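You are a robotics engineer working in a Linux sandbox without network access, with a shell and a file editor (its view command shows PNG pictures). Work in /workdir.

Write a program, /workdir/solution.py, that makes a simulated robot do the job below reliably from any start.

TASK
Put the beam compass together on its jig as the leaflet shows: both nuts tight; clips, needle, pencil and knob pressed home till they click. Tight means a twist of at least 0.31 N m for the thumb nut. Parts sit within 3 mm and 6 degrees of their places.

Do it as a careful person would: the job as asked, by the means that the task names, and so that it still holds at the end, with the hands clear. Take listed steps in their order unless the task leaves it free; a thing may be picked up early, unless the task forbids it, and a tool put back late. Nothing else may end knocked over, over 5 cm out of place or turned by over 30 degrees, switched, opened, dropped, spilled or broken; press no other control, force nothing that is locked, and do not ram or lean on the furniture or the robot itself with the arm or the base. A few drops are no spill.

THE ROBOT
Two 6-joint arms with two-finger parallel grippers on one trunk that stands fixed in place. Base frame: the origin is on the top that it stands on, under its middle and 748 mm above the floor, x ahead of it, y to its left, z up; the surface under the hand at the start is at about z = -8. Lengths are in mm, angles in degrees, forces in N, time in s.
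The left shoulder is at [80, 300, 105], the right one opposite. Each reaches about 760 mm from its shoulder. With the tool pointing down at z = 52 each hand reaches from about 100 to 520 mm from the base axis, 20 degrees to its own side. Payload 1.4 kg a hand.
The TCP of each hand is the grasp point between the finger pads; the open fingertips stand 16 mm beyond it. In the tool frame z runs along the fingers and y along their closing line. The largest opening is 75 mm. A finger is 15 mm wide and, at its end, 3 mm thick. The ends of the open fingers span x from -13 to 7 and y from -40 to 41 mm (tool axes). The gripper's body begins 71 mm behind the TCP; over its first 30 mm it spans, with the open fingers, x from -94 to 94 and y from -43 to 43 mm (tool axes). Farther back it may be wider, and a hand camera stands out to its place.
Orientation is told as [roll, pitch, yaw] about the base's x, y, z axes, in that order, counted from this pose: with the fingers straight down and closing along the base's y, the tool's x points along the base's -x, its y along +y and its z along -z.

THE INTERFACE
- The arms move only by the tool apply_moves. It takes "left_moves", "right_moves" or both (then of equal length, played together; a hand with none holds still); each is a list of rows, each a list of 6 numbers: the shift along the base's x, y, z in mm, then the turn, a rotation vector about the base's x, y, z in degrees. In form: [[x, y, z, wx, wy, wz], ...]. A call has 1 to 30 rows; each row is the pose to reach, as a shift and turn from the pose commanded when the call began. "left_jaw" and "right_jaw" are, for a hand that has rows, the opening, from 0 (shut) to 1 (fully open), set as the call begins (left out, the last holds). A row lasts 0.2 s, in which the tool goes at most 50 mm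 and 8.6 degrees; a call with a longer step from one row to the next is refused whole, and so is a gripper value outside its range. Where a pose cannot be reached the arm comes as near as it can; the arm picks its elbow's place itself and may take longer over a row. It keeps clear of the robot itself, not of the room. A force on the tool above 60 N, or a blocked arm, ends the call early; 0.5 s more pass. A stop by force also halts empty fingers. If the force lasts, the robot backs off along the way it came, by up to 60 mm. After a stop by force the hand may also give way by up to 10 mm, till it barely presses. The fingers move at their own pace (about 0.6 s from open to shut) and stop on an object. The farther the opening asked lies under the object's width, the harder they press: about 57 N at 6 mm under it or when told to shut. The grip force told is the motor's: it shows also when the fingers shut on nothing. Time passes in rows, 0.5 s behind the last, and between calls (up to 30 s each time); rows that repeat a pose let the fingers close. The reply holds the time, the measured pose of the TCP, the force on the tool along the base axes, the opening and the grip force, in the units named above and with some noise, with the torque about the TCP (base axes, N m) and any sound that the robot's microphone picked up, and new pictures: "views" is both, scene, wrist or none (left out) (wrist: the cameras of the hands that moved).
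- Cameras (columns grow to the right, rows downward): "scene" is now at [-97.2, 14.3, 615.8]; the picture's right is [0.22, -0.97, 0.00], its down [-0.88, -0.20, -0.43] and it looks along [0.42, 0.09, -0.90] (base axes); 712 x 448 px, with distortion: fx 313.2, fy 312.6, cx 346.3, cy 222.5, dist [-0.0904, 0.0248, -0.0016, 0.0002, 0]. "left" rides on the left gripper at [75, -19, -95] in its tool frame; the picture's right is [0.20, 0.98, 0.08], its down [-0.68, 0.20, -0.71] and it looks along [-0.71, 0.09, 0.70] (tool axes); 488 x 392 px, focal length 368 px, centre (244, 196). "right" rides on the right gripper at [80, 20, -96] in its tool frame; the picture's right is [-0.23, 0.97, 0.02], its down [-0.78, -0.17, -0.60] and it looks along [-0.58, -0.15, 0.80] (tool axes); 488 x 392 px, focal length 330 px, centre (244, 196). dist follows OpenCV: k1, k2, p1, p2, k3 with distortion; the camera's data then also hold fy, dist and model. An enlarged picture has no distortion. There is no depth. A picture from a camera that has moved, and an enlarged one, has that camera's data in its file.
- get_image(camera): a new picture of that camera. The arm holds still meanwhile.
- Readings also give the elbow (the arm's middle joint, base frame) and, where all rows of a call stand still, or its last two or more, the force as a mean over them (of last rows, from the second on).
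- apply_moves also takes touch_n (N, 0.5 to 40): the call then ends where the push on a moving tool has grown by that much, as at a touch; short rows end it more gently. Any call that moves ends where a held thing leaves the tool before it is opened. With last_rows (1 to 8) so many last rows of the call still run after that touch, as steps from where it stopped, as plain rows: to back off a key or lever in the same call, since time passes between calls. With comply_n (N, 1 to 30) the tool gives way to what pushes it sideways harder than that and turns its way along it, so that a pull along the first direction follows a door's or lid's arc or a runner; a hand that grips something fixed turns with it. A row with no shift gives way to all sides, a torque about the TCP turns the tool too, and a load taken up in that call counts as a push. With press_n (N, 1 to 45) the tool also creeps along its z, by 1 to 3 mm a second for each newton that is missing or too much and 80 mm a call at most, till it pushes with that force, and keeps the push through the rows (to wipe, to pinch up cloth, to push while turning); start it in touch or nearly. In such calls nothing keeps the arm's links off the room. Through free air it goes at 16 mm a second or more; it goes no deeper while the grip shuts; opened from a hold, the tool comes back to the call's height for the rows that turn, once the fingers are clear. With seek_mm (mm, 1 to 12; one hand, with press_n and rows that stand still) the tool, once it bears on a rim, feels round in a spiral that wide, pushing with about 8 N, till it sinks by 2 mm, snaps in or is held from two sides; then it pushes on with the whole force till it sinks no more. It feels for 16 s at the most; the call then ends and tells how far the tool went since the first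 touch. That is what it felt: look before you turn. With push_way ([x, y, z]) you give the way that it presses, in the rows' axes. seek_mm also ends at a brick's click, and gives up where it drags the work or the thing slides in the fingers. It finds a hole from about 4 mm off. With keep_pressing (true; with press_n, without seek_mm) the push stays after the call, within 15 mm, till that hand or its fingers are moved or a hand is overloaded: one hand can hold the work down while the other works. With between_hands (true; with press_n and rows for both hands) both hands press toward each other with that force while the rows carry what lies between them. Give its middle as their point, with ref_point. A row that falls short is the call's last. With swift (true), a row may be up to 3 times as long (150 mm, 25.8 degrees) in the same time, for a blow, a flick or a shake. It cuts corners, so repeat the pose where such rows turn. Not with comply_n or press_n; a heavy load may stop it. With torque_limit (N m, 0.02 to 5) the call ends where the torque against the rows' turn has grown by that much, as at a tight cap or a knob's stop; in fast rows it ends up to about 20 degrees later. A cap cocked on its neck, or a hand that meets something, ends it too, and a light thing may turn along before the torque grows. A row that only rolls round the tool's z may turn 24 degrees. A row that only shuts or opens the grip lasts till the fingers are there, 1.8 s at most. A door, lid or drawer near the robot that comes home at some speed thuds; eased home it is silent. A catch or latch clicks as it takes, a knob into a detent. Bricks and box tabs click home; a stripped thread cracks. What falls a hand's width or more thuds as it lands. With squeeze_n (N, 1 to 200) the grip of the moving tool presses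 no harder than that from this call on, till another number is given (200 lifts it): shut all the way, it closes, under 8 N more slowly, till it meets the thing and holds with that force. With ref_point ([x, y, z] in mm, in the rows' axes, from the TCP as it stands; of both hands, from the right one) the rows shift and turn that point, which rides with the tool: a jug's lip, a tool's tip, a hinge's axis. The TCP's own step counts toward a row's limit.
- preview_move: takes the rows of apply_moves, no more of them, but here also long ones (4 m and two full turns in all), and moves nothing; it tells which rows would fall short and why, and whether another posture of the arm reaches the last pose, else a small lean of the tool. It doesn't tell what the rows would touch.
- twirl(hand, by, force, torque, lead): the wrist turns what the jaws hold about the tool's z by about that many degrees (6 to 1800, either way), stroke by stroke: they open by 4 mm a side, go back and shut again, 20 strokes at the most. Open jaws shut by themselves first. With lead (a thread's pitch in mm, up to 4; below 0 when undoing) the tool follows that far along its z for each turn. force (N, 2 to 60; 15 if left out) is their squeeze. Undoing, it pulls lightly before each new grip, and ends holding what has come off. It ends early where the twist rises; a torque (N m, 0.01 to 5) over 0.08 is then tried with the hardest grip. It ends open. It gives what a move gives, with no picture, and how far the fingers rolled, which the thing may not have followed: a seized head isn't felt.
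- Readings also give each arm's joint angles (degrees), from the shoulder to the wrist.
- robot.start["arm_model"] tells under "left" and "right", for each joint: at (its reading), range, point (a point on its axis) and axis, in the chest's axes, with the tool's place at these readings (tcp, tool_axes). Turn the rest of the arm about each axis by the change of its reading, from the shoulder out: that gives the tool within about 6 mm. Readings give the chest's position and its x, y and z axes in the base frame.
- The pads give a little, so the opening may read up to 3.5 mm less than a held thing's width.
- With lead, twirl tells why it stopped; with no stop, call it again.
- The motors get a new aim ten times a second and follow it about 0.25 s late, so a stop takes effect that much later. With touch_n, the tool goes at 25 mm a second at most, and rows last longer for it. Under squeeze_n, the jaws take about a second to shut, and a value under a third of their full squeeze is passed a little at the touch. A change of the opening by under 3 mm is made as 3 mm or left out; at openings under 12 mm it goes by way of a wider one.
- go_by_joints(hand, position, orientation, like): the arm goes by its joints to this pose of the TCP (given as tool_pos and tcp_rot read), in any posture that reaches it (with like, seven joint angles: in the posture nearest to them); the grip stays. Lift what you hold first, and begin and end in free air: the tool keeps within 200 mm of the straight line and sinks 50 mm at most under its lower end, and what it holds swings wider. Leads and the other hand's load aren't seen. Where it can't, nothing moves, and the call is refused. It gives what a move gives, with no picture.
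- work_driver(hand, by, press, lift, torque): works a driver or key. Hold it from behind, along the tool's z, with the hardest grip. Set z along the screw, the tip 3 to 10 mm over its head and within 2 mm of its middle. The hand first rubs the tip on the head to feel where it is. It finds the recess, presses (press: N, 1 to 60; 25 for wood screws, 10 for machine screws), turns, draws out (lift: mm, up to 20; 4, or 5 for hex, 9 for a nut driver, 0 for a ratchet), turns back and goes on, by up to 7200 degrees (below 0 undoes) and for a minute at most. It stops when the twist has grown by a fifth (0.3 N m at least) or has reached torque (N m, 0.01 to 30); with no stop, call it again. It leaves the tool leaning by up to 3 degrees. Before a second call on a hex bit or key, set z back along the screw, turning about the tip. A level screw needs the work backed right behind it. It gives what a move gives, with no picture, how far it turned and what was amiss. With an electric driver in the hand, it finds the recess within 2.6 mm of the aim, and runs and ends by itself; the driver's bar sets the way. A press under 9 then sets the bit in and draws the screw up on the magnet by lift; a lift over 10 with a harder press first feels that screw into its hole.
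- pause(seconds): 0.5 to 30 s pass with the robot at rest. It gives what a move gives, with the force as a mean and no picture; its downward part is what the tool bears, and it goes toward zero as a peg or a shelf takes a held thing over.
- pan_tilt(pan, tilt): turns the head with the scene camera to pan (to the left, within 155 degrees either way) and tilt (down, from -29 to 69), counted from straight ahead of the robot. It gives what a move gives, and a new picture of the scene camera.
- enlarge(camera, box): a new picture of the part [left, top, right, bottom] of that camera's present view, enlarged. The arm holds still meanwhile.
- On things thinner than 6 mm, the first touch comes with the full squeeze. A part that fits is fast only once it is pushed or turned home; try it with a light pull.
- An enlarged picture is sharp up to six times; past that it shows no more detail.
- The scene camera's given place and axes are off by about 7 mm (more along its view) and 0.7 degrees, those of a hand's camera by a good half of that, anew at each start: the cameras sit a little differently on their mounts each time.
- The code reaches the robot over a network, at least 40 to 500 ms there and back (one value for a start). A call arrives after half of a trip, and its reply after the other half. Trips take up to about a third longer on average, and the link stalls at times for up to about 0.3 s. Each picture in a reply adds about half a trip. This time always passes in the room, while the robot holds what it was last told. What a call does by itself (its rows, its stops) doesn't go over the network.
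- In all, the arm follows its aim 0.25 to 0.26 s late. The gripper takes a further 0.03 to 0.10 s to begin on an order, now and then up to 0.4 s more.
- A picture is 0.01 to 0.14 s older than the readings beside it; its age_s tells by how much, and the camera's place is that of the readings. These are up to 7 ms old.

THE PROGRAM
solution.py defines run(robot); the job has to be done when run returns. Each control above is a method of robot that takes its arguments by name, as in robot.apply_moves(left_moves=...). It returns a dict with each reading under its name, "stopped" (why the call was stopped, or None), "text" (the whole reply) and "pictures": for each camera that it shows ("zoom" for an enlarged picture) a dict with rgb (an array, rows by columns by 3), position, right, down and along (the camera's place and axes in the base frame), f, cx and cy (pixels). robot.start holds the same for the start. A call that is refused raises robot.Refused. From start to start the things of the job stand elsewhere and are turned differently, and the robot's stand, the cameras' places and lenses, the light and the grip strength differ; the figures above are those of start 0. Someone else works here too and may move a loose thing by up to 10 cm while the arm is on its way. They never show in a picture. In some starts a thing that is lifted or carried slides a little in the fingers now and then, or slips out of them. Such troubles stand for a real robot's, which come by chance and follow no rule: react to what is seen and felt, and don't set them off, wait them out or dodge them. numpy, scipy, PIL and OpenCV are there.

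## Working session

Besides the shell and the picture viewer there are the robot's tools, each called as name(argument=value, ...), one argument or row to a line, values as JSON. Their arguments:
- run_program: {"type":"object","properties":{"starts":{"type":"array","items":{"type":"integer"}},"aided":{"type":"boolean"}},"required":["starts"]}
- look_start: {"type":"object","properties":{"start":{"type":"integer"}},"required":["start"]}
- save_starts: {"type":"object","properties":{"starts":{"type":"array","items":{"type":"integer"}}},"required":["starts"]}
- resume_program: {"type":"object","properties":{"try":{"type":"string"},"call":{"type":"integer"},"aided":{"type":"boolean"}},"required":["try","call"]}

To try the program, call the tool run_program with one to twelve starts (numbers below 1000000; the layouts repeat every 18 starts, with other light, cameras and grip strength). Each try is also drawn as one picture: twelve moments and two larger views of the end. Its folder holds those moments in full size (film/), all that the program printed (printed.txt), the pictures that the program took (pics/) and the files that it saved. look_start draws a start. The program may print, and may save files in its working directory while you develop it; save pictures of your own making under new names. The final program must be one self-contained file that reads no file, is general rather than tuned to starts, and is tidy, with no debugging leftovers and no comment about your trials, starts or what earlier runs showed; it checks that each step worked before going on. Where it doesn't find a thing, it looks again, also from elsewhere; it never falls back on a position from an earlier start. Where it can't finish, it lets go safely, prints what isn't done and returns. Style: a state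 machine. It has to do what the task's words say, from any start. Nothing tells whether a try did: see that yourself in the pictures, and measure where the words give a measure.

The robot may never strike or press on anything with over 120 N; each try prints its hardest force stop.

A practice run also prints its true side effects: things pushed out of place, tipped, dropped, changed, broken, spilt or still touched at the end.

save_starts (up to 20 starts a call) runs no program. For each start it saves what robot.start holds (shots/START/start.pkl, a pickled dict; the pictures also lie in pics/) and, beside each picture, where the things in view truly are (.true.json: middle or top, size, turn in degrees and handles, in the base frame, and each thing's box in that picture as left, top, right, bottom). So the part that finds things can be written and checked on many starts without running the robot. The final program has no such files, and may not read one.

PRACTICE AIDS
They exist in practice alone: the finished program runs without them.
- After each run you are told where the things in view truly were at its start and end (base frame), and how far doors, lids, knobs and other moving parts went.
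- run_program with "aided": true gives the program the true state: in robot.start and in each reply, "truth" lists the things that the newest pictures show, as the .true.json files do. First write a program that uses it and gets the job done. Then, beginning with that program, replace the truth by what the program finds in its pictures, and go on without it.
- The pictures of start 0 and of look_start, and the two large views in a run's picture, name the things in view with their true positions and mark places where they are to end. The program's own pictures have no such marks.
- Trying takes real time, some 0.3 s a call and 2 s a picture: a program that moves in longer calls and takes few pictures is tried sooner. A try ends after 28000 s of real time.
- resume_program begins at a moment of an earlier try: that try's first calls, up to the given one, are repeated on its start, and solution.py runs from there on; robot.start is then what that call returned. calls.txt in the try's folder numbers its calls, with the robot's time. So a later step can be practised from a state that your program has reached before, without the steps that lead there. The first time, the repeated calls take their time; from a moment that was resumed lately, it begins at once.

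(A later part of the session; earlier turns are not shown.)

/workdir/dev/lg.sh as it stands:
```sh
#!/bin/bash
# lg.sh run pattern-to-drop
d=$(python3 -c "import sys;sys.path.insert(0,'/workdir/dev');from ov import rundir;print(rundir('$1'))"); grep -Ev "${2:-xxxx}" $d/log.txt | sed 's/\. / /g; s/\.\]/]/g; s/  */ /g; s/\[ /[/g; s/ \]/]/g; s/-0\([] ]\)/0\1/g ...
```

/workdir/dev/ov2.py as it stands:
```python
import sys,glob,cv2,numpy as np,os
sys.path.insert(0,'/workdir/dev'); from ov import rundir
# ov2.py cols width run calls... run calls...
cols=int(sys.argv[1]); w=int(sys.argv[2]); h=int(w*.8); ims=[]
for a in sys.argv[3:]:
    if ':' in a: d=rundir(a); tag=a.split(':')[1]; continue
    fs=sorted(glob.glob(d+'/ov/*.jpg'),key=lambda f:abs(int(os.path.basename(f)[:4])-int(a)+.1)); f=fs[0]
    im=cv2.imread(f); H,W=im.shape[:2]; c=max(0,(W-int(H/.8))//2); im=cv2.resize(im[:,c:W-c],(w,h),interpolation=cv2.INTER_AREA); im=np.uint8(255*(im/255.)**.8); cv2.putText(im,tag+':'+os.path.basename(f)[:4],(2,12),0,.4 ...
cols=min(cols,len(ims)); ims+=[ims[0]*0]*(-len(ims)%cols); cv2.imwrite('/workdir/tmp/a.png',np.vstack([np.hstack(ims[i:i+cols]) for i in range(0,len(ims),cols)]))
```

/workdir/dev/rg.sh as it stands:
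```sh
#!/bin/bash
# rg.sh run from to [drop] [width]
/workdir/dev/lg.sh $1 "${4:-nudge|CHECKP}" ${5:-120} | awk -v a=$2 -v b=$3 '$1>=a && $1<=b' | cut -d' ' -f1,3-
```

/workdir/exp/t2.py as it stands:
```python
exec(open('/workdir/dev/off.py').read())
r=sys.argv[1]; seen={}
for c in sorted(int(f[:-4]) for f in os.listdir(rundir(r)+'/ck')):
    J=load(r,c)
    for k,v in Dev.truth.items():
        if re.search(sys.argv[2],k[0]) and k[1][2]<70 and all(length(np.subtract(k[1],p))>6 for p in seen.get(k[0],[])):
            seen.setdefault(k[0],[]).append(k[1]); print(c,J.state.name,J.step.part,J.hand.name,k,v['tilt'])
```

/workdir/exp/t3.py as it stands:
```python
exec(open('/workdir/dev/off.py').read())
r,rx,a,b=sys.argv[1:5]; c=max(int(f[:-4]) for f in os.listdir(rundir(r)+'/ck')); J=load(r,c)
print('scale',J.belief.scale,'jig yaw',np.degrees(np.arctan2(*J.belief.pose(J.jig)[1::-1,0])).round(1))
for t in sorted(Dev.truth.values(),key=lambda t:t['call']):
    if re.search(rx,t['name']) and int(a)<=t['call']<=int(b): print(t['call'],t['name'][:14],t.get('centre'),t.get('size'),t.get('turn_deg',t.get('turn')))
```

```bash
cd /workdir && dev/lg.sh 055:227 'miss|nudge|CHECK|see|dip|aim|exam|push|tipped' 200 | head -70
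```

```text
723 1401s PLAN clip 2 right set_down cost 30.9 open 34 lean 33/30 cpu 37.6
725 1401s PLAN clip 2 right set_down cost 32.8 open 29 lean 33/30 cpu 33.1
737 1449s PLAN clip 2 right set_down cost 24.5 open 0 lean 33/27 cpu 13.4
757 1505s PLAN clip 2 left insert cost 16.5 open 37 lean 37/53 cpu 7.6
761 1505s PLAN clip 2 left insert cost 15.4 open 37 lean 37/53 cpu 3.2
775 1530s PLAN clip 2 left insert cost 11.1 open 0 lean 38/52 cpu 0.1
788 1554s INSERT clip 2 [0 -0.5 3.3 -3.1 0 0.1]
790 1559s PLACE clip 2 [0 -0.5 3.3 -3.1 0 0.1]
792 1559s VERIFY clip 2 [0.3 -0.1 1.6 0.2 0.9 -0.3]
806 1586s PLAN clip 2 right insert cost 6.7 open 26 lean 23/0 cpu 0.7
844 1645s CALL apply_moves {'swift': False} heard: snap
845 1647s CALL apply_moves {'swift': False} left hand out of reach, approached as far as the arm can: row 4 (row 4: the arm would meet the other arm; short by 14.0 mm and 3.0 degrees)
846 1647s REFUSED go_by_joints was refused: it found no way there; nothing moved
846 1647s TROUBLE press the left arm did not get there: out of reach
847 1647s REFUSED go_by_joints was refused: it found no way there; nothing moved
869 1689s PLAN clip 2 left insert cost 2.6 open 37 lean 6/8 cpu 1.1
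871 1689s VERIFY clip 2 [-0.2 -0.1 -0.1 -0.2 -0.1 0]
880 1705s PLAN needle left insert cost 3.4 open 33 lean 30/30 cpu 1.4
882 1705s PLAN needle left insert cost 3.5 open 33 lean 30/30 cpu 1.1
898 1734s PLAN needle left insert cost 2.3 open 0 lean 30/31 cpu 0.4
914 1760s INSERT needle [-0.3 -0.6 27.4 -2.3 1.6 0]
918 1770s PLACE needle [0.3 -0.4 3.9 0.3 0.3 0]
920 1770s VERIFY needle [0 0 1.4 0.1 0.2 0]
932 1796s PLAN needle right insert cost 10.7 open 26 lean 30/0 cpu 0.5
955 1839s CALL apply_moves {'swift': False} heard: snap
961 1853s PLAN needle left insert cost 6.9 open 33 lean 30/0 cpu 1.1
963 1853s VERIFY needle [-0.1 0 -0.1 -0.3 0.2 0]
977 1885s PLAN pencil left insert cost 8.6 open 33 lean 37/38 cpu 1.2
979 1885s PLAN pencil left insert cost 8.6 open 33 lean 37/38 cpu 1.0
995 1914s PLAN pencil left insert cost 4.3 open 0 lean 38/38 cpu 0.4
1007 1937s INSERT pencil [-0.3 -0.5 31.2 -0.9 1.4 0]
1011 1947s PLACE pencil [0 -0.5 4.1 0 -0.2 0]
1013 1947s VERIFY pencil [-0.1 -0.3 1.2 -0.1 0.1 0]
1026 1970s PLAN pencil left insert cost 9.6 open 26 lean 30/0 cpu 0.7
1049 2012s CALL apply_moves {'swift': False} heard: snap
1055 2025s PLAN pencil right insert cost 4.5 open 33 lean 23/0 cpu 1.2
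1057 2025s VERIFY pencil [-0.4 -0.3 0 -0.3 0.2 0]
1078 2068s PLAN knob right insert cost 16.2 open 49 lean 29/45 cpu 9.3
1082 2068s PLAN knob right insert cost 11.3 open 49 lean 21/60 cpu 5.9
1096 2097s PLAN knob right insert cost 8.8 open 0 lean 21/61 cpu 0.3
1112 2126s INSERT knob [-0.2 -0.2 5.1 -0.2 -0.9 0]
1116 2134s PLACE knob [0.1 -0.1 3.9 0 0.3 0]
1118 2134s VERIFY knob [0.1 -0.4 2.1 0.8 0.5 0]
1131 2157s PLAN knob right insert cost 1.1 open 37 lean 23/0 cpu 0.7
1153 2191s CALL apply_moves {'swift': False} heard: snap
1159 2202s PLAN knob left insert cost 0.4 open 45 lean 16/0 cpu 1.1
1161 2202s VERIFY knob [0.1 0.3 0.3 0.7 -0.4 0]
1193 2252s FINAL needle head [-0.4 -0.1 0.5 0.9 0.5 0.8]
1193 2252s FINAL pencil head [0.4 0.5 1.4 1.6 -0.2 -0.2]
1193 2252s FINAL beam [0.1 1 0.8 1 0.1 0.4]
1193 2252s FINAL pad 1 [-0.2 0 -0.1 0 0 0]
1193 2252s FINAL pad 2 [-0.1 0 -0.1 0 0 0.1]
1193 2252s FINAL nut 1 [-0.1 0 -0.1 0 0 0]
1193 2252s FINAL nut 2 [-0.1 -0.2 0 0 0 0]
1193 2252s FINAL clip 1 [0 0 0 0 0 0]
1193 2252s FINAL clip 2 [0 0 0 0 0 0]
1193 2252s FINAL needle [0 -0.1 0 0 0.1 0]
1193 2252s FINAL pencil [0 0 0 0 0 0]
1193 2252s FINAL knob [0 0 0 0 0 0]
1193 2252s END cpu 139
```

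```bash
cd /workdir && for d in runs/0[2-5]*; do [ -s $d/log.txt ] || continue; n=$(grep -c 'CALL.*held thing left' $d/log.txt); if [ $n -gt 0 ]; then echo -n "${d#runs/} "; grep -B400 'CALL.*held thing left' $d/log.txt | grep -E 'CHECKPOINT|CALL.*held thing left' | grep -B1 'held thing' | grep CHECKP | awk '{printf "%s:%s %s %s; ", $1,$4,$5,$6}'; echo; fi; done; ls runs | wc -l; cat src/f_eyes.py
```

```text
022_start2 485:stroke cpu 4; 
030_start11 364:recover beam cpu; 369:recover beam cpu; 
041_start148 795:carry clip 1; 
053_start225 191:carry needle head; 
160


# --------------------------------------------------------------------------- looking

CELL = 200
CELLS = [np.array([x, y, 0.0]) for x in (200, 400, 600) for y in range(-500, 701, CELL)]
BEYOND_DOUBT, SURE, FOUND, SEEN, GONE = 0.76, 0.66, 0.58, 0.5, 0.4


def camera_pose(data):
    left, _, right = np.linalg.svd(np.c_[data["right"], data["down"], data["along"]])
    return frame(data["position"], left @ right)


def white_of(rgb):
    """The camera's colour cast, from the greyish pixels of a picture."""
    pixels, white = np.float32(rgb[::4, ::4]), np.ones(3, np.float32)
    for limit in (0.1, 0.05, 0.04):
        _, saturation, brightness = hue_saturation_brightness(pixels / white)
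        grey = pixels[(saturation < limit) & (brightness > 65) & (brightness < 235)]
        if len(grey) > 200:
            white = np.median(grey / grey.mean(axis=1, keepdims=True), axis=0)
    return white


def cells_near(point):
    return sorted(CELLS, key=lambda cell: length((cell - point)[:2]))


def distinct(guesses, kind, angle, most):
    """The best of (score, pose) that lie apart or differ by more than an angle."""
    kept = []
    for score, pose in sorted(guesses, key=lambda each: -each[0]):
        if all(length(carry(pose - other, kind.shape.middle)) > 20
               or length(step_between(nearest_twin(kind, pose, other, 1), other)[3:]) > angle for _, other in kept):
            kept.append((score, pose))
        if len(kept) == most:
            break
    return kept


def best_span(values):
    """The run of values with the greatest sum."""
    sums = np.r_[0, np.cumsum(values)]
    end = max(np.argmax(sums - np.minimum.accumulate(sums)), 1)
    return slice(np.argmin(sums[:end]), end)


class Eyes:
    """Takes pictures, finds things in them and tells the belief."""

    def __init__(self, link, belief):
        self.link, self.belief = link, belief
        self.lens = dict(link.reading["pictures"])
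        self.white = {camera: white_of(data["rgb"]) for camera, data in self.lens.items()}
        self.mount = {hand: inverse(link.tool(hand)) @ camera_pose(self.lens[hand]) for hand in HANDS}
        self.mount["scene"] = camera_pose(self.lens["scene"])

    def turn_head(self, point):
        offset = point - self.mount["scene"][:3, 3]
        pan, tilt = np.degrees([math.atan2(offset[1], offset[0]), math.atan2(-offset[2], length(offset[:2]))])
        self.lens["scene"] = self.link.call("pan_tilt", pan=float(pan), tilt=float(min(tilt, 66)))["pictures"]["scene"]
        self.mount["scene"] = camera_pose(self.lens["scene"])

    def balance(self, camera):
        self.white[camera] = white_of(self.link.call("get_image", camera=camera)["pictures"][camera]["rgb"])

    def pixels(self, camera, points):
        """Where points lie in a camera's plain picture, and its pixels per mm there."""
        lens = self.lens[camera]
        seen = carry(inverse(self.belief.camera(camera, self.mount[camera])[0]), np.atleast_2d(points))
        depth = np.maximum(seen[:, 2:], 30)
        flat = seen[:, :2] / depth
        (k1, k2), square = lens.get("dist", (0, 0))[:2], np.minimum(np.sum(flat ** 2, axis=1, keepdims=True), 2)
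        return flat * (1 + k1 * square + k2 * square ** 2) * lens["f"] + (lens["cx"], lens["cy"]), lens["f"] / depth

    def snap(self, camera, points, border):
        """An enlarged picture of the points, with a border of so many mm."""
        size = np.array(self.lens[camera]["rgb"].shape[1::-1])
        pixels, per_mm = self.pixels(camera, points)
        if camera == "scene" and np.any(np.abs(pixels - size / 2) + border * per_mm > size / 2):
            self.turn_head(np.atleast_2d(points).mean(axis=0))
            pixels, per_mm = self.pixels(camera, points)
        low, high = np.clip([(pixels - border * per_mm).min(axis=0), (pixels + border * per_mm).max(axis=0)], 0, size)
        half = size / 2 * np.clip(((high - low) / size).max(), 1 / 6, 1)
        middle = np.clip((low + high) / 2, half, size - half)
        reply = self.link.call("enlarge", camera=camera, box=[round(v) for v in np.r_[middle - half, middle + half]])
        return Picture(camera, reply["pictures"]["zoom"], self.white[camera], self.mount[camera])

    def viewer(self, picture):
        return self.belief.camera(picture.camera, picture.mount)

    def body(self, hand):
        """(shape, pose) of the pieces of an arm, the fingers first."""
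        tool, frames = self.belief.pose(hand), self.belief.frames(hand, self.belief.links[hand])
        pieces = [(shape, tool @ frame(Y * side * self.link.opening(hand) / 2)) for side, shape in FINGERS.items()]
        pieces += [(shape, frames[link]) for link, shape in ARM_BODY.items()]
        return pieces + [(CAMERA_BODY, tool @ self.mount[hand])]

    def screens(self, picture, thing, pose):
        """What may stand between the camera and a thing that has this pose before it."""
        eye, size = inverse(self.viewer(picture)[0]), self.belief.size(thing)
        bodies = [(other.kind.fittings or other.kind.shape, self.belief.pose(other), self.belief.size(other), 0.5)
                  for other in self.belief.located() if other is not thing]
        for hand in HANDS:
            own = hand == picture.camera
            bodies += [(shape, place, 1, (0.7 if own else 1.5) if k < 2 else 5)
                       for k, (shape, place) in enumerate(self.body(hand)[:2 if own else None])]
        target, screens = carry(pose, thing.kind.shape.middle) * size, []
        for shape, place, scale, grown in bodies:
            seen = eye @ place
            middle = carry(seen, shape.middle * scale)
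            nearest = target * np.clip(middle @ target / (target @ target), 0, 1)
            if length(middle - nearest) < shape.radius * scale + thing.kind.shape.radius * size + 15:
                screens.append((shape, np.diag([1 / scale] * 3 + [1]) @ inverse(seen) @ np.diag([size] * 3 + [1]), grown))
        return screens

    def corners(self, thing):
        return carry(self.belief.pose(thing), thing.kind.shape.corners * self.belief.size(thing))

    def sight(self, picture, thing, slack=(0.1, 0.05)):
        expected, slopes = self.belief.relative(self.viewer(picture), thing)
        doubt = self.belief.doubt(slopes) + turned_spread(expected[:3, :3], self.belief.freedom(thing, *slack))
        return track(picture, thing.kind.shape, expected, doubt, self.screens(picture, thing, expected))

    def observe(self, picture, thing, least=SEEN):
        """Looks for a thing near where it is believed to be. True if seen, False if missing, None if out of sight."""
        sighting, radius = self.sight(picture, thing), thing.kind.shape.radius
        if sighting is None or sighting.share * radius < 2.5:
            return None
        if sighting.score < SURE:
            slack = 3, min(6, 200 / radius)
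            shifted = self.sight(picture, thing, slack)
            if shifted and shifted.score > max(sighting.score, SEEN) + 0.08 and shifted.share > min(0.35, 10 / radius):
                self.belief.stir(thing, *slack)
                if thing.kind is JIG and picture.camera in HANDS:
                    self.belief.doubt_errors(picture.camera, 0.15)
                sighting = shifted
        if sighting.score < least:
            return False if sighting.share > 0.3 else None
        self.absorb(picture, thing, sighting)
        return True

    def absorb(self, picture, what, sighting):
        self.belief.absorb(lambda: self.belief.relative(self.viewer(picture), what),
                           sighting.pose, sighting.information, sighting.pull)

    def look(self, camera, things, points=None, border=15, least=SEEN):
        """Takes one picture of the points, or else of the things, and observes each thing."""
        points = np.vstack([self.corners(thing) for thing in things]) if points is None else points
        picture = self.snap(camera, points, border)
        return [self.observe(picture, thing, least) for thing in things]

    def misses(self, camera, thing):
        """Whether a thing is missing even at a second look that allows for more doubt."""
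        if self.look(camera, [thing]) != [False]:
            return False
        self.belief.loosen(thing, spread(3, min(8, 280 / thing.kind.shape.radius)))
        return self.look(camera, [thing], least=GONE) == [False]

    def look_at_fingers(self, hand):
        """Learns how a hand's camera sits on it, from the fingers in its picture."""
        opening = self.link.opening(hand)
        shape = Shape(finger_solids(opening, 1) + finger_solids(opening, -1), spacing=1)
        tips = [(0, side * opening / 2, z) for side in (-1, 1) for z in (-20, FINGERTIP)]
        picture = self.snap(hand, carry(self.belief.pose(hand), tips), 14)
        expected, slopes = self.belief.relative(self.viewer(picture), hand)
        sighting = track(picture, shape, expected, self.belief.doubt(slopes) + spread(0.1, 0.05), [])
        if sighting is None or sighting.edges < SEEN:
            return False
        self.absorb(picture, hand, sighting)
        return True


class Finder:
    """Searches pictures for things whose place is not known."""

    def __init__(self, eyes, jig):
        self.eyes, self.belief, self.jig, self.tiles = eyes, eyes.belief, jig, {}

    def claimed(self, picture, thing):
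        """The areas of a picture that show the thing's look-alikes."""
        eye, areas = inverse(self.eyes.viewer(picture)[0]), []
        for other in self.belief.located():
            alike = thing.kind.grips and set(other.kind.shape.paints) & set(thing.kind.shape.paints)
            if other is not thing and (alike or other.kind in (LEAFLET, JIG) or other.carrier):
                pose, size = eye @ self.belief.pose(other), self.belief.size(other) + 0.08 * (other.kind is LEAFLET)
                solids = [carry(pose, solid.corners * size) for solid in other.kind.shape.solids[other.kind is JIG:]]
                areas += [picture.project(corners) for corners in solids if corners[:, 2].min() > 30]
        return areas

    def grounded(self, picture, thing, pose):
        """The pose, slid along the line of sight onto the jig's base if it is seen against that."""
        if not (thing.kind.grips and self.jig.located):
            return pose
        base, to_jig = JIG.shape.solids[0], inverse(self.belief.pose(self.jig))
        corners = carry(to_jig @ pose, thing.kind.shape.corners * self.belief.scale) / self.belief.scale
        sight = pose[:3, 3] - self.eyes.viewer(picture)[0][:3, 3]
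        shift = sight / sight[2] * (base.corners[:, 2].max() - corners[:, 2].min())
        off_middle = corners.mean(axis=0) + to_jig[:3, :3] @ shift - base.middle
        return moved(pose, shift * self.belief.scale) if np.all(np.abs(off_middle[:2]) < base.half[:2]) else pose

    def guesses(self, picture, thing, spot, rests, reach, heading=None):
        """(score, pose in the base frame) of clearly different ways in which a thing may lie near a spot."""
        kind, eye, claimed = thing.kind, self.eyes.viewer(picture)[0], self.claimed(picture, thing)
        unsure = kind.scaled and self.belief.covariance[0, 0] > 0.02 ** 2
        doubt, found = turned_spread(eye[:3, :3].T, spread((1, 1, 0.01), 0.001)), []
        pixels = reach * picture.focal / max(carry(inverse(eye), spot)[2], 100)
        for size in (0.95, 1, 1.05) if unsure else (self.belief.size(thing),):
            poses = [kind.resting(turn, yaw, spot, size) for turn, span in rests
                     for yaw in np.arange(0, span, np.clip(400 / kind.shape.radius, 3, 15))]
            poses = [inverse(eye) @ pose for pose in poses if heading is None or abs(pose[:3, 0] @ heading) > 0.99]
            poses = [frame(pose[:3, 3] / size, pose[:3, :3]) for pose in poses]
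            found += [(score, eye @ frame(pose[:3, 3] * size, pose[:3, :3]))
                      for score, pose in search(picture, kind.crown or kind.shape, poses, doubt, pixels, (), claimed)]
        return distinct(found, kind, 25, 7)

    def suppose(self, thing, pose):
        """Begins with a rough pose. A board lies on the same table as the jig, and the beam on one of its faces."""
        base = self.jig if self.jig.located and thing is not self.jig else None
        pose, doubt = inverse(self.belief.pose(base)) @ pose, spread((8, 8, 6), min(8, 280 / thing.kind.shape.radius))
        if thing.kind is BEAM:
            roll = math.degrees(math.atan2(pose[2, 1], pose[2, 2]))
            pose = pose @ frame(8 * Z, X * (90 * round(roll / 90) - roll)) @ frame(-8 * Z)
            doubt = turned_spread(pose[:3, :3], spread(8, (0.4, 2, 2)))
        elif not thing.kind.grips:
            pose[2, 3] *= base is None
            doubt = spread((8, 8, 0.3 if base else 6), (0.05, 0.05, 3))
        self.belief.put(thing, pose, doubt, base)
        self.belief.hand_over(thing, None)

    def test(self, picture, thing, pose):
        """The score and the fitted pose of a guess."""
        self.suppose(thing, pose)
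        sighting, thing.pose = self.eyes.sight(picture, thing), None
        if sighting is None or sighting.share < 0.25:
            return 0, pose
        score = sighting.score - 0.3 * max(0.6 - sighting.share, 0) - 0.5 * max(0.35 - sighting.ends, 0)
        if not thing.kind.grips:
            return score, pose
        eye = self.eyes.viewer(picture)[0]
        pose = eye @ frame(sighting.pose[:3, 3] * self.belief.size(thing), sighting.pose[:3, :3])
        others = [self.belief.pose(other) for other in self.belief.located() if other.kind is thing.kind]
        if any(length(carry(pose - other, thing.kind.shape.middle)) < 11 for other in others):
            return 0, pose
        corners = carry(inverse(self.belief.pose(self.jig)) @ pose, thing.kind.shape.corners * self.belief.scale)
        height, sight = corners[:, 2].min(), (pose - eye)[:3, 3]
        afloat = max(height - (24 if thing.kind.shape.radius > 50 else 14), 0)
        on_jig = JIG.shape.clearance(corners * (1, 1, 0) + 15 * Z).min() < 5
        return score - 0.03 * afloat * (not on_jig), moved(pose, sight / sight[2] * max(-height - 2, 0))

    def examine(self, camera, thing, pose):
        """Takes a close look at a guess, trying all ways of lying there. Gives the best score, pose and picture."""
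        kind, corners = thing.kind, carry(pose, thing.kind.shape.corners * self.belief.size(thing))
        picture = self.eyes.snap(camera, corners, 30)
        spot = np.r_[carry(pose, kind.shape.middle)[:2], corners[:, 2].min()]
        others = self.guesses(picture, thing, spot, kind.leanings(), 20, pose[:3, 0] if kind.shape.radius > 100 else None)
        tests = [self.test(picture, thing, start) for start in [pose] + [start for _, start in others]]
        order = np.argsort([-score - 0.04 * (k == 0) for k, (score, _) in enumerate(tests)])
        return *self.test(picture, thing, tests[order[0]][1]), picture

    def accept(self, thing, score, pose, picture):
        thing.pose = None
        if score > FOUND:
            self.suppose(thing, pose)
            self.eyes.observe(picture, thing)
        return score > FOUND

    def confirm(self, camera, thing, pose):
        """Sees a thing again near a pose, a small one on whatever face, or else forgets its place."""
        if thing.located and thing.kind.shape.radius > 50 and self.eyes.look(camera, [thing], border=30) == [True]:
            return True
        self.belief.lose(thing)
        return self.accept(thing, *self.examine(camera, thing, pose))

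    def settle(self, thing):
        """Tells the belief that a thing rests on the board, jig or table that it all but touches."""
        belief, gaps = self.belief, {}
        for support in (each for each in belief.located() if each is self.jig or each.kind.fittings):
            corners = carry(inverse(belief.pose(support)), self.eyes.corners(thing)) / belief.scale
            top = support.kind.shape.solids[0]
            over = np.all(np.abs(corners - top.middle)[:, :2] < top.half[:2], axis=1)
            floors = np.where(over, top.corners[:, 2].max(), 0 if support is self.jig else -np.inf)
            gaps[support] = (corners[:, 2] - floors).min()
        support, kind = min(gaps, key=gaps.get), thing.kind
        if -9 < gaps[support] < 4.5:
            pose = belief.relative(belief.place(support), thing)[0]
            ups = [(pose @ twin)[:3, :3] @ rotation(turn)[2] for twin in twins_of(kind, 1) for turn, _ in kind.rests]
            tilt = turn_onto(max(ups, key=lambda up: up[2]), Z)
            level = kind.flat and kind.stubby and length(tilt) < 11
            belief.absorb(lambda: belief.relative(belief.place(support), thing),
                          moved(pose, -Z * gaps[support], tilt * level), spread(2 * Z, 3 * level * (X + Y)))

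    def trace_board(self, board):
        """Finds a plain board, whose size is not fixed, as the rectangle that holds the most of its colour."""
        picture = self.eyes.snap("scene", board.hint, 220)
        eye, scale, best = inverse(self.eyes.viewer(picture)[0]), self.belief.scale, 1000
        wood = np.float32(likeness(hue_saturation_brightness(picture.blurred(1)), "pine", False)) - 0.55
        for thing in self.belief.located():
            area = cv2.convexHull(np.int32(picture.project(carry(eye, self.eyes.corners(thing)))))
            cv2.fillConvexPoly(wood, area, -0.05 if thing.kind.grips else -0.3)
        ticks = np.arange(-220, 221, 2)
        for yaw in range(90):
            pose = frame(board.hint, Z * yaw)
            grids = [np.stack(np.broadcast_arrays(ticks[:, None], ticks, z), axis=-1) for z in (0, 8)]
            flat = np.minimum(*(cv2.remap(wood, np.float32(picture.project(carry(eye @ pose, grid))), None,
                                          cv2.INTER_LINEAR, borderValue=-1) for grid in grids))
            ys = best_span(cv2.blur(flat, (1, 60)).max(axis=0))
            for _ in range(2):
                xs = best_span(flat[:, ys].sum(axis=1))
                ys = best_span(flat[xs].sum(axis=0))
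            if flat[xs, ys].sum() > best:
                best, (across, along) = flat[xs, ys].sum(), np.array(flat[xs, ys].shape) / scale
                board.kind = head_board_kind(min(across, along), max(across, along))
                self.suppose(board, pose @ frame((ticks[xs].mean(), ticks[ys].mean(), 0), Z * 90 * (across > along)))
        if board.located:
            self.eyes.observe(picture, board)

    def tile(self, camera, cell, radius):
        key = camera, *cell[:2], radius
        if key not in self.tiles:
            self.tiles[key] = self.eyes.snap(camera, cell, radius)
        return self.tiles[key]

    def candidates(self, camera, thing, cells):
        """The likeliest poses of a thing in some cells of the table."""
        kind, found = thing.kind, []
        floor = (self.belief.pose(self.jig)[2, 3] if self.jig.located else -5) + 6 * bool(kind.grips)
        for cell, rest in itertools.product(cells, kind.rests):
            picture = self.tile(camera, cell + Z * floor, 170 if kind.shape.radius < 100 else 280)
            found += [(score, self.grounded(picture, thing, pose))
                      for score, pose in self.guesses(picture, thing, cell + Z * floor, [rest], 0.7 * CELL)]
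        return [pose for _, pose in distinct(found, kind, 10 if kind.shape.radius > 100 else 180, 5)]

    def find(self, camera, thing, cells, likely=(), refuted=()):
        """Tries the likely poses, then searches cells of the table, the first few first, doubting refuted spots."""
        def examined(poses):
            for score, pose, picture in (self.examine(camera, thing, pose) for pose in poses):
                doubts = sum(length((carry(pose, thing.kind.shape.middle) - spot)[:2]) < 20 for spot in refuted)
                yield score - 0.12 * doubts, pose, picture

        results = [(0, None, None), *((score + 0.1, *rest) for score, *rest in examined(likely))]
        for some in filter(None, (cells[:4], cells[4:9], cells[9:])):
            if max(result[0] for result in results) > SURE:
                break
            for result in examined(self.candidates(camera, thing, some)):
                results.append(result)
                if result[0] > BEYOND_DOUBT:
                    break
        return self.accept(thing, *max(results, key=lambda result: result[0]))
```

```bash
cd /workdir; nproc; for d in runs/05[345]*; do echo $d $(stat -c %y $d/ck/$(ls $d/ck | sort -n | head -1) | cut -c12-19) $(stat -c %y $d/log.txt | cut -c12-19) $(tail -1 $d/log.txt); done; for s in 221 230 226; do dev/lg.sh 053:$s 'miss|nudge|CHECK|see|dip|aim|exam|push|tipped|wind|FINAL|INSERT|PLACE|VERIFY|snap' 150 | grep -E 'TROUBLE|CALL|REFU|slide|cost [2-9][0-9]\.'; echo; done
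```

```text
2
runs/053_start221 20:48:03 21:35:04 1388 2521s END cpu 166
runs/053_start225 20:47:31 21:01:16 535 662s END cpu 209
runs/053_start226 20:47:17 21:27:24 1268 1937s END cpu 187
runs/053_start227 20:47:20 21:34:44 1164 2400s END cpu 475
runs/053_start230 20:47:16 21:33:51 1381 2361s END cpu 268
runs/054_start225 21:49:38 21:52:15 314 382s END cpu 20
runs/055_start227 22:12:45 22:31:28 1193 2252s END cpu 139
520 936s CALL apply_moves {'swift': False, 'squeeze_n': 20, 'torque_limit': 0.2} stopped in row 19 (left hand): the torque grew by the amount asked; t
693 1293s CALL apply_moves {'swift': False, 'squeeze_n': 20, 'torque_limit': 0.2} stopped in row 8 (left hand): the torque grew by the amount asked; t
718 1329s CALL apply_moves {'swift': False, 'squeeze_n': 20, 'torque_limit': 0.2} stopped in row 5 (left hand): the torque grew by the amount asked; t
744 1373s PLAN clip 1 right set_down cost 20.3 open 35 lean 30/45 cpu 7.8
863 1606s PLAN pencil right slide cost 4.7 open 32 lean 7/8 cpu 0.3
865 1606s PLAN pencil right slide cost 4.4 open 32 lean 7/7 cpu 0.2
900 1677s PLAN clip 2 right set_down cost 22.3 open 35 lean 41/37 cpu 3.9
902 1677s PLAN clip 2 right set_down cost 22.6 open 42 lean 37/37 cpu 2.8
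909 1692s TROUBLE take the clip 2 is not where it should be
935 1738s PLAN clip 2 left set_down cost 20.0 open 35 lean 38/38 cpu 8.1
1057 1944s PLAN pencil right slide cost 4.0 open 32 lean 14/15 cpu 0.3
1059 1944s PLAN pencil right slide cost 3.8 open 32 lean 14/14 cpu 0.2

115 221s PLAN needle left insert cost 28.5 open 31 lean 48/45 cpu 1.6
119 221s PLAN needle left insert cost 36.3 open 31 lean 48/45 cpu 1.2
486 796s CALL apply_moves {'swift': False, 'squeeze_n': 20, 'torque_limit': 0.2} stopped in row 21 (left hand): the torque grew by the amount asked; t
527 859s CALL apply_moves {'swift': False} the left forearm leant on something, up to 4 N
651 1128s CALL apply_moves {'swift': False, 'squeeze_n': 20, 'torque_limit': 0.2} stopped in row 10 (right hand): the torque grew by the amount asked;
674 1173s PLAN clip 1 left set_down cost 22.0 open 42 lean 30/45 cpu 15.8
676 1173s PLAN clip 1 left set_down cost 21.7 open 42 lean 30/45 cpu 13.5
690 1206s TROUBLE take the clip 1 is not where it should be
713 1247s PLAN clip 1 left set_down cost 21.7 open 39 lean 30/45 cpu 12.8
856 1460s PLAN clip 2 left set_down cost 58.1 open 39 lean 25/45 cpu 14.6
860 1485s PLAN clip 2 left set_down cost 58.1 open 39 lean 72/45 cpu 12.3
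868 1492s PLAN needle right slide cost 19.5 open 31 lean 8/8 cpu 0.2
870 1492s PLAN needle right slide cost 19.4 open 31 lean 8/8 cpu 0.1
911 1570s PLAN clip 2 right set_down cost 29.8 open 32 lean 39/38 cpu 12.2
913 1570s PLAN clip 2 right set_down cost 33.2 open 39 lean 7/7 cpu 10.2
926 1607s PLAN clip 2 right set_down cost 25.2 open 0 lean 7/9 cpu 7.5
948 1659s PLAN clip 2 left insert cost 22.3 open 35 lean 21/67 cpu 7.6
952 1659s PLAN clip 2 left insert cost 21.0 open 35 lean 21/67 cpu 5.2
967 1683s PLAN clip 2 left insert cost 20.8 open 0 lean 21/69 cpu 0.9
1034 1790s PLAN needle right slide cost 20.8 open 31 lean 8/8 cpu 0.3
1036 1790s PLAN needle right slide cost 21.0 open 31 lean 8/8 cpu 0.1
1074 1856s PLAN needle left insert cost 21.8 open 31 lean 38/37 cpu 1.5
1078 1856s PLAN needle left insert cost 22.1 open 31 lean 38/37 cpu 1.1
1275 2201s TROUBLE carry the left arm has no free way

525 778s CALL apply_moves {'swift': False, 'squeeze_n': 20, 'torque_limit': 0.2} stopped in row 5 (left hand): the torque grew by the amount asked; th
655 1035s CALL apply_moves {'swift': False, 'squeeze_n': 20, 'torque_limit': 0.2} stopped in row 11 (left hand): the torque grew by the amount asked; 
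679 1068s PLAN clip 1 right insert cost 26.6 open 28 lean 35/60 cpu 6.3
779 1213s PLAN clip 2 right set_down cost 24.7 open 37 lean 45/45 cpu 8.1
787 1213s PLAN clip 2 right set_down cost 27.5 open 33 lean 0/0 cpu 10.1
800 1246s PLAN clip 2 right set_down cost 27.5 open 0 lean 0/2 cpu 8.6
822 1288s PLAN clip 2 right set_down cost 29.8 open 33 lean 37/53 cpu 10.0
828 1288s PLAN clip 2 right set_down cost 29.1 open 33 lean 37/53 cpu 7.1
1023 1574s PLAN pencil left set_down cost 42.5 open 19 lean 41/30 cpu 5.5
1027 1587s PLAN pencil right set_down cost 50.5 open 24 lean 18/23 cpu 2.8
1041 1607s PLAN pencil right set_down cost 32.5 open 0 lean 17/26 cpu 3.0
1061 1638s PLAN pencil right insert cost 20.7 open 31 lean 30/60 cpu 2.1
```

```bash
cd /workdir && dev/rg.sh 053:226 60 200 'miss|nudge|see|dip|aim|exam' 330; python3 exp/t2.py 053:226 'pencil$|needle$|beam board' | head -30; echo; dev/rg.sh 053:230 505 535 'nudge|see' 150; dev/rg.sh 053:230 1250 1300 'nudge|see|miss' 150
```

```text
78 CHECKPOINT choose_step needle head cpu 28
101 CHECKPOINT choose_step needle head cpu 29
110 PLAN pencil right insert cost 0.3 open 31 lean 7/8 cpu 1.8
112 PLAN pencil right insert cost 0.3 open 31 lean 7/8 cpu 1.2
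112 CHECKPOINT take pencil cpu 32
126 PLAN pencil right insert cost 0.1 open 0 lean 6/7 cpu 0.7
126 CHECKPOINT carry pencil cpu 33
128 CHECKPOINT insert pencil cpu 33
140 INSERT pencil [0.3 -0.7 24 -2.9 -1.1 0]
145 CHECKPOINT choose_step needle head cpu 34
154 PLAN needle right insert cost 0.2 open 31 lean 7/8 cpu 1.6
156 PLAN needle right insert cost 0.2 open 31 lean 7/8 cpu 1.3
156 CHECKPOINT take needle cpu 37
168 PLAN needle right insert cost 0.1 open 0 lean 7/8 cpu 0.5
168 CHECKPOINT carry needle cpu 38
170 CHECKPOINT insert needle cpu 38
182 INSERT needle [0.1 -0.1 23.7 -2.7 -1.2 0]
187 CHECKPOINT choose_step needle head cpu 39
196 PLAN needle head left insert cost 1.3 open 36 lean 0/0 cpu 1.9
198 PLAN needle head left insert cost 1.3 open 36 lean 0/0 cpu 0.4
198 CHECKPOINT take needle head cpu 41
4 CHOOSE_STEP needle head left ('compass needle', (266.0, -186.0, 49.0)) 1
4 CHOOSE_STEP needle head left ('holder pencil', (279.0, -216.0, 57.0)) 0
4 CHOOSE_STEP needle head left ('beam board', (375.0, -203.0, 20.0)) 0
145 CHOOSE_STEP needle head right ('holder pencil', (266.0, -218.0, 57.0)) 0
187 CHOOSE_STEP needle head right ('compass needle', (260.0, -171.0, 55.0)) 0
692 CARRY clip 1 right ('compass needle', (265.0, -179.0, 54.0)) 2
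692 CARRY clip 1 right ('holder pencil', (228.0, -238.0, 42.0)) 110
692 CARRY clip 1 right ('beam board', (378.0, -210.0, 21.0)) 0
692 CARRY clip 1 right ('compass needle', (259.0, -155.0, 52.0)) 0
692 CARRY clip 1 right ('holder pencil', (220.0, -256.0, 0.0)) 96
692 CARRY clip 1 right ('beam board', (370.0, -194.0, 20.0)) 0
950 BRACE needle right ('compass needle', (261.0, 138.0, 68.0)) 1
1041 CARRY pencil right ('holder pencil', (221.0, -256.0, 61.0)) 96
1050 CHOOSE_STEP pencil right ('holder pencil', (185.0, 54.0, 1.0)) 90
1077 CARRY pencil right ('holder pencil', (187.0, 52.0, 57.0)) 90
1141 CHOOSE_STEP knob right ('holder pencil', (282.0, -1.0, 69.0)) 0

507 exam left nut 2 0.9 [155 282 12] up [0 0 1]
507 exam settle nut 2 [0 0 0.3]
507 PLAN nut 2 left set_down cost 16.3 open 50 lean 41/38 cpu 4.0
509 PLAN nut 2 left set_down cost 13.8 open 50 lean 33/30 cpu 4.3
509 CHECKPOINT take nut 2 cpu 71
515 miss [-0.65 -0.49 -0.62 -0.24 -0.03 0.13] F [-1 0.7 1.3]
515 aim 1 0.3
517 miss [0.14 -0.52 0.27 0.1 0.08 -0.26] F [-0.8 0.7 1.2]
517 aim 1 0.3
521 PLAN nut 2 left set_down cost 10.9 open 0 lean 33/32 cpu 4.2
521 CHECKPOINT carry nut 2 cpu 76
523 CHECKPOINT set_down nut 2 cpu 76
526 miss [-1.13 0.16 2.41 -0.04 0.11 -0.1] F [1.6 -1.3 0.7]
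526 aim 1 1.0
527 CALL apply_moves {'swift': False} the left forearm leant on something, up to 4 N
527 dip 9.2 6.0 [-3.2 0.9 1.9]
530 CHECKPOINT choose_step nut 2 cpu 76
1259 exam left knob 0.76 [129 -111 6] up [0.3 1 0]
1259 exam settle knob [-1.5 0.4 1.1]
1259 PLAN knob left insert cost 11.4 open 42 lean 29/60 cpu 12.4
1263 PLAN knob left insert cost 11.1 open 42 lean 29/60 cpu 8.1
1263 CHECKPOINT take knob cpu 260
1269 aim 1 0.8
1271 aim 1 0.6
1275 PLAN knob left insert cost 8.8 open 0 lean 29/61 cpu 0.4
1275 CHECKPOINT carry knob cpu 261
1275 TROUBLE carry the left arm has no free way
1275 CHECKPOINT recover knob cpu 261
1279 PLAN knob left insert cost 8.8 open 0 lean 29/61 cpu 0.4
1279 CHECKPOINT carry knob cpu 261
1282 CHECKPOINT insert knob cpu 262
1292 aim 2 0.2
1293 dip 12.4 11.6 [-2.2 0.4 1.5]
1296 INSERT knob [0.1 0.1 4.1 -2.8 0.7 0]
1298 PLACE knob [0.1 0.1 4.1 -2.8 0.7 0]
1300 VERIFY knob [0.1 -0.3 1.8 -0.2 -0.2 0]
1300 CHECKPOINT brace knob cpu 263
```

```bash
cd /workdir && dev/rg.sh 053:226 668 700 'nudge' 150; python3 exp/t3.py 053:226 'holder pencil|beam board' 660 720 | head; python3 dev/ov2.py 4 400 053:226 676 680 684 686 688 691 694 697
```

```text
668 see scene jig True [0.87 e0.90 b0.91 c0.92 sh0.61 su4] d 0.3mm 0.1deg
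669 see scene clip 1 True [0.80 e0.83 b0.86 c0.92 sh1.00 su0] d 0.5mm 0.2deg
676 see right beam board True [0.86 e0.87 b0.87 c1.00 sh0.56 su2] d 1.5mm 0.3deg
676 see right pencil True [0.85 e0.87 b0.87 c0.97 sh0.64 su1] d 1.4mm 0.2deg
676 see right needle True [0.75 e0.79 b0.81 c0.86 sh0.23 su0] d 0.9mm 0.1deg
676 see right clip 2 True [0.78 e0.78 b0.79 c0.98 sh0.80 su0] d 1.1mm 0.1deg
677 exam right clip 1 0.84 [229 -198 -3] up [-1 0 0]
677 see right clip 1 True [0.84 e0.84 b0.84 c1.00 sh1.00 su0] d 0.0mm 0.0deg
677 exam settle clip 1 [0.2 -0.1 -0.9]
677 PLAN clip 1 right insert cost 19.1 open 28 lean 41/52 cpu 5.9
679 PLAN clip 1 right insert cost 26.6 open 28 lean 35/60 cpu 6.3
679 CHECKPOINT take clip 1 cpu 79
682 see right beam board True [0.88 e0.88 b0.88 c1.00 sh0.55 su1] d 0.9mm 0.1deg
682 see right pencil True [0.81 e0.84 b0.87 c0.94 sh0.65 su1] d 0.9mm 0.2deg
682 see right needle True [0.75 e0.80 b0.81 c0.85 sh0.33 su0] d 0.4mm 0.0deg
682 see right clip 2 True [0.76 e0.76 b0.76 c0.99 sh0.90 su0] d 0.3mm 0.1deg
683 see right clip 1 True [0.86 e0.86 b0.86 c1.00 sh0.95 su1] d 0.7mm 0.2deg
685 see right clip 1 True [0.85 e0.85 b0.85 c1.00 sh1.00 su2] d 0.8mm 0.1deg
685 miss [0.55 -0.37 0.71 -0.1 0.21 -0.32] F [-0.4 -0.4 1.2]
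685 aim 1 0.4
687 see right clip 1 True [0.85 e0.86 b0.86 c0.99 sh1.00 su1] d 0.4mm 0.1deg
687 miss [0.6 0.66 0.21 0 0.19 -0.01] F [-1.8 -0.1 -0.4]
687 aim 1 0.5
690 see right clip 1 True [0.82 e0.87 b0.87 c0.98 sh0.81 su13] d 4.8mm 2.4deg
692 PLAN clip 1 right insert cost 12.1 open 0 lean 36/57 cpu 0.8
692 CHECKPOINT carry clip 1 cpu 80
694 see right clip 1 True [0.87 e0.89 b0.90 c0.98 sh0.81 su4] d 0.4mm 2.9deg
695 see scene clip 1 True [0.68 e0.72 b0.74 c0.92 sh0.77 su5] d 1.5mm 0.7deg
695 CHECKPOINT insert clip 1 cpu 80
696 see right jig True [0.82 e0.85 b0.86 c0.91 sh0.27 su0] d 0.3mm 0.1deg
696 see right beam True [0.61 e0.67 b0.69 c0.81 sh0.32 su1] [0.59 e0.65 b0.67 c0.79 sh0.31 su0] d 0.8mm 0.2deg
696 see right clip 1 True [0.87 e0.87 b0.88 c0.98 sh0.81 su0] d 0.0mm 0.1deg
697 see scene jig True [0.88 e0.89 b0.89 c0.98 sh0.23 su0] d 0.0mm 0.0deg
697 see scene beam True [0.79 e0.87 b0.90 c0.78 sh0.38 su3] d 0.8mm 0.3deg
697 see scene clip 1 True [0.68 e0.72 b0.75 c0.90 sh0.78 su2] d 0.0mm 0.2deg
699 see scene jig True [0.89 e0.91 b0.91 c0.96 sh0.22 su1] d 0.0mm 0.0deg
699 see scene beam True [0.79 e0.90 b0.94 c0.70 sh0.28 su1] d 0.0mm 0.1deg
699 see scene clip 1 True [0.62 e0.70 b0.79 c0.74 sh0.81 su2] [0.64 e0.71 b0.80 c0.75 sh0.81 su1] d 0.7mm 0.2deg
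700 see right jig True [0.78 e0.81 b0.81 c1.00 sh0.28 su8] d 0.3mm 0.1deg
700 see right beam True [0.75 e0.76 b0.76 c0.98 sh0.33 su2] d 0.1mm 0.1deg
700 see right clip 1 True [0.81 e0.89 b0.89 c0.98 sh0.81 su1] d 0.0mm 0.1deg
700 miss [-0.2 0.8 0.98 0.46 0.34 -0.1] F [-1.5 -0.2 0.1]
scale 0.9264259641730398 jig yaw -81.2
687 beam board [374.0, -204.0, 20.0] [140.0, 265.0, 60.0] None
687 holder pencil [266.0, -217.0, 57.0] [11.0, 11.0, 111.0] None
688 holder pencil [228.0, -238.0, 42.0] [11.0, 11.0, 111.0] None
688 beam board [378.0, -210.0, 21.0] [140.0, 265.0, 60.0] None
```

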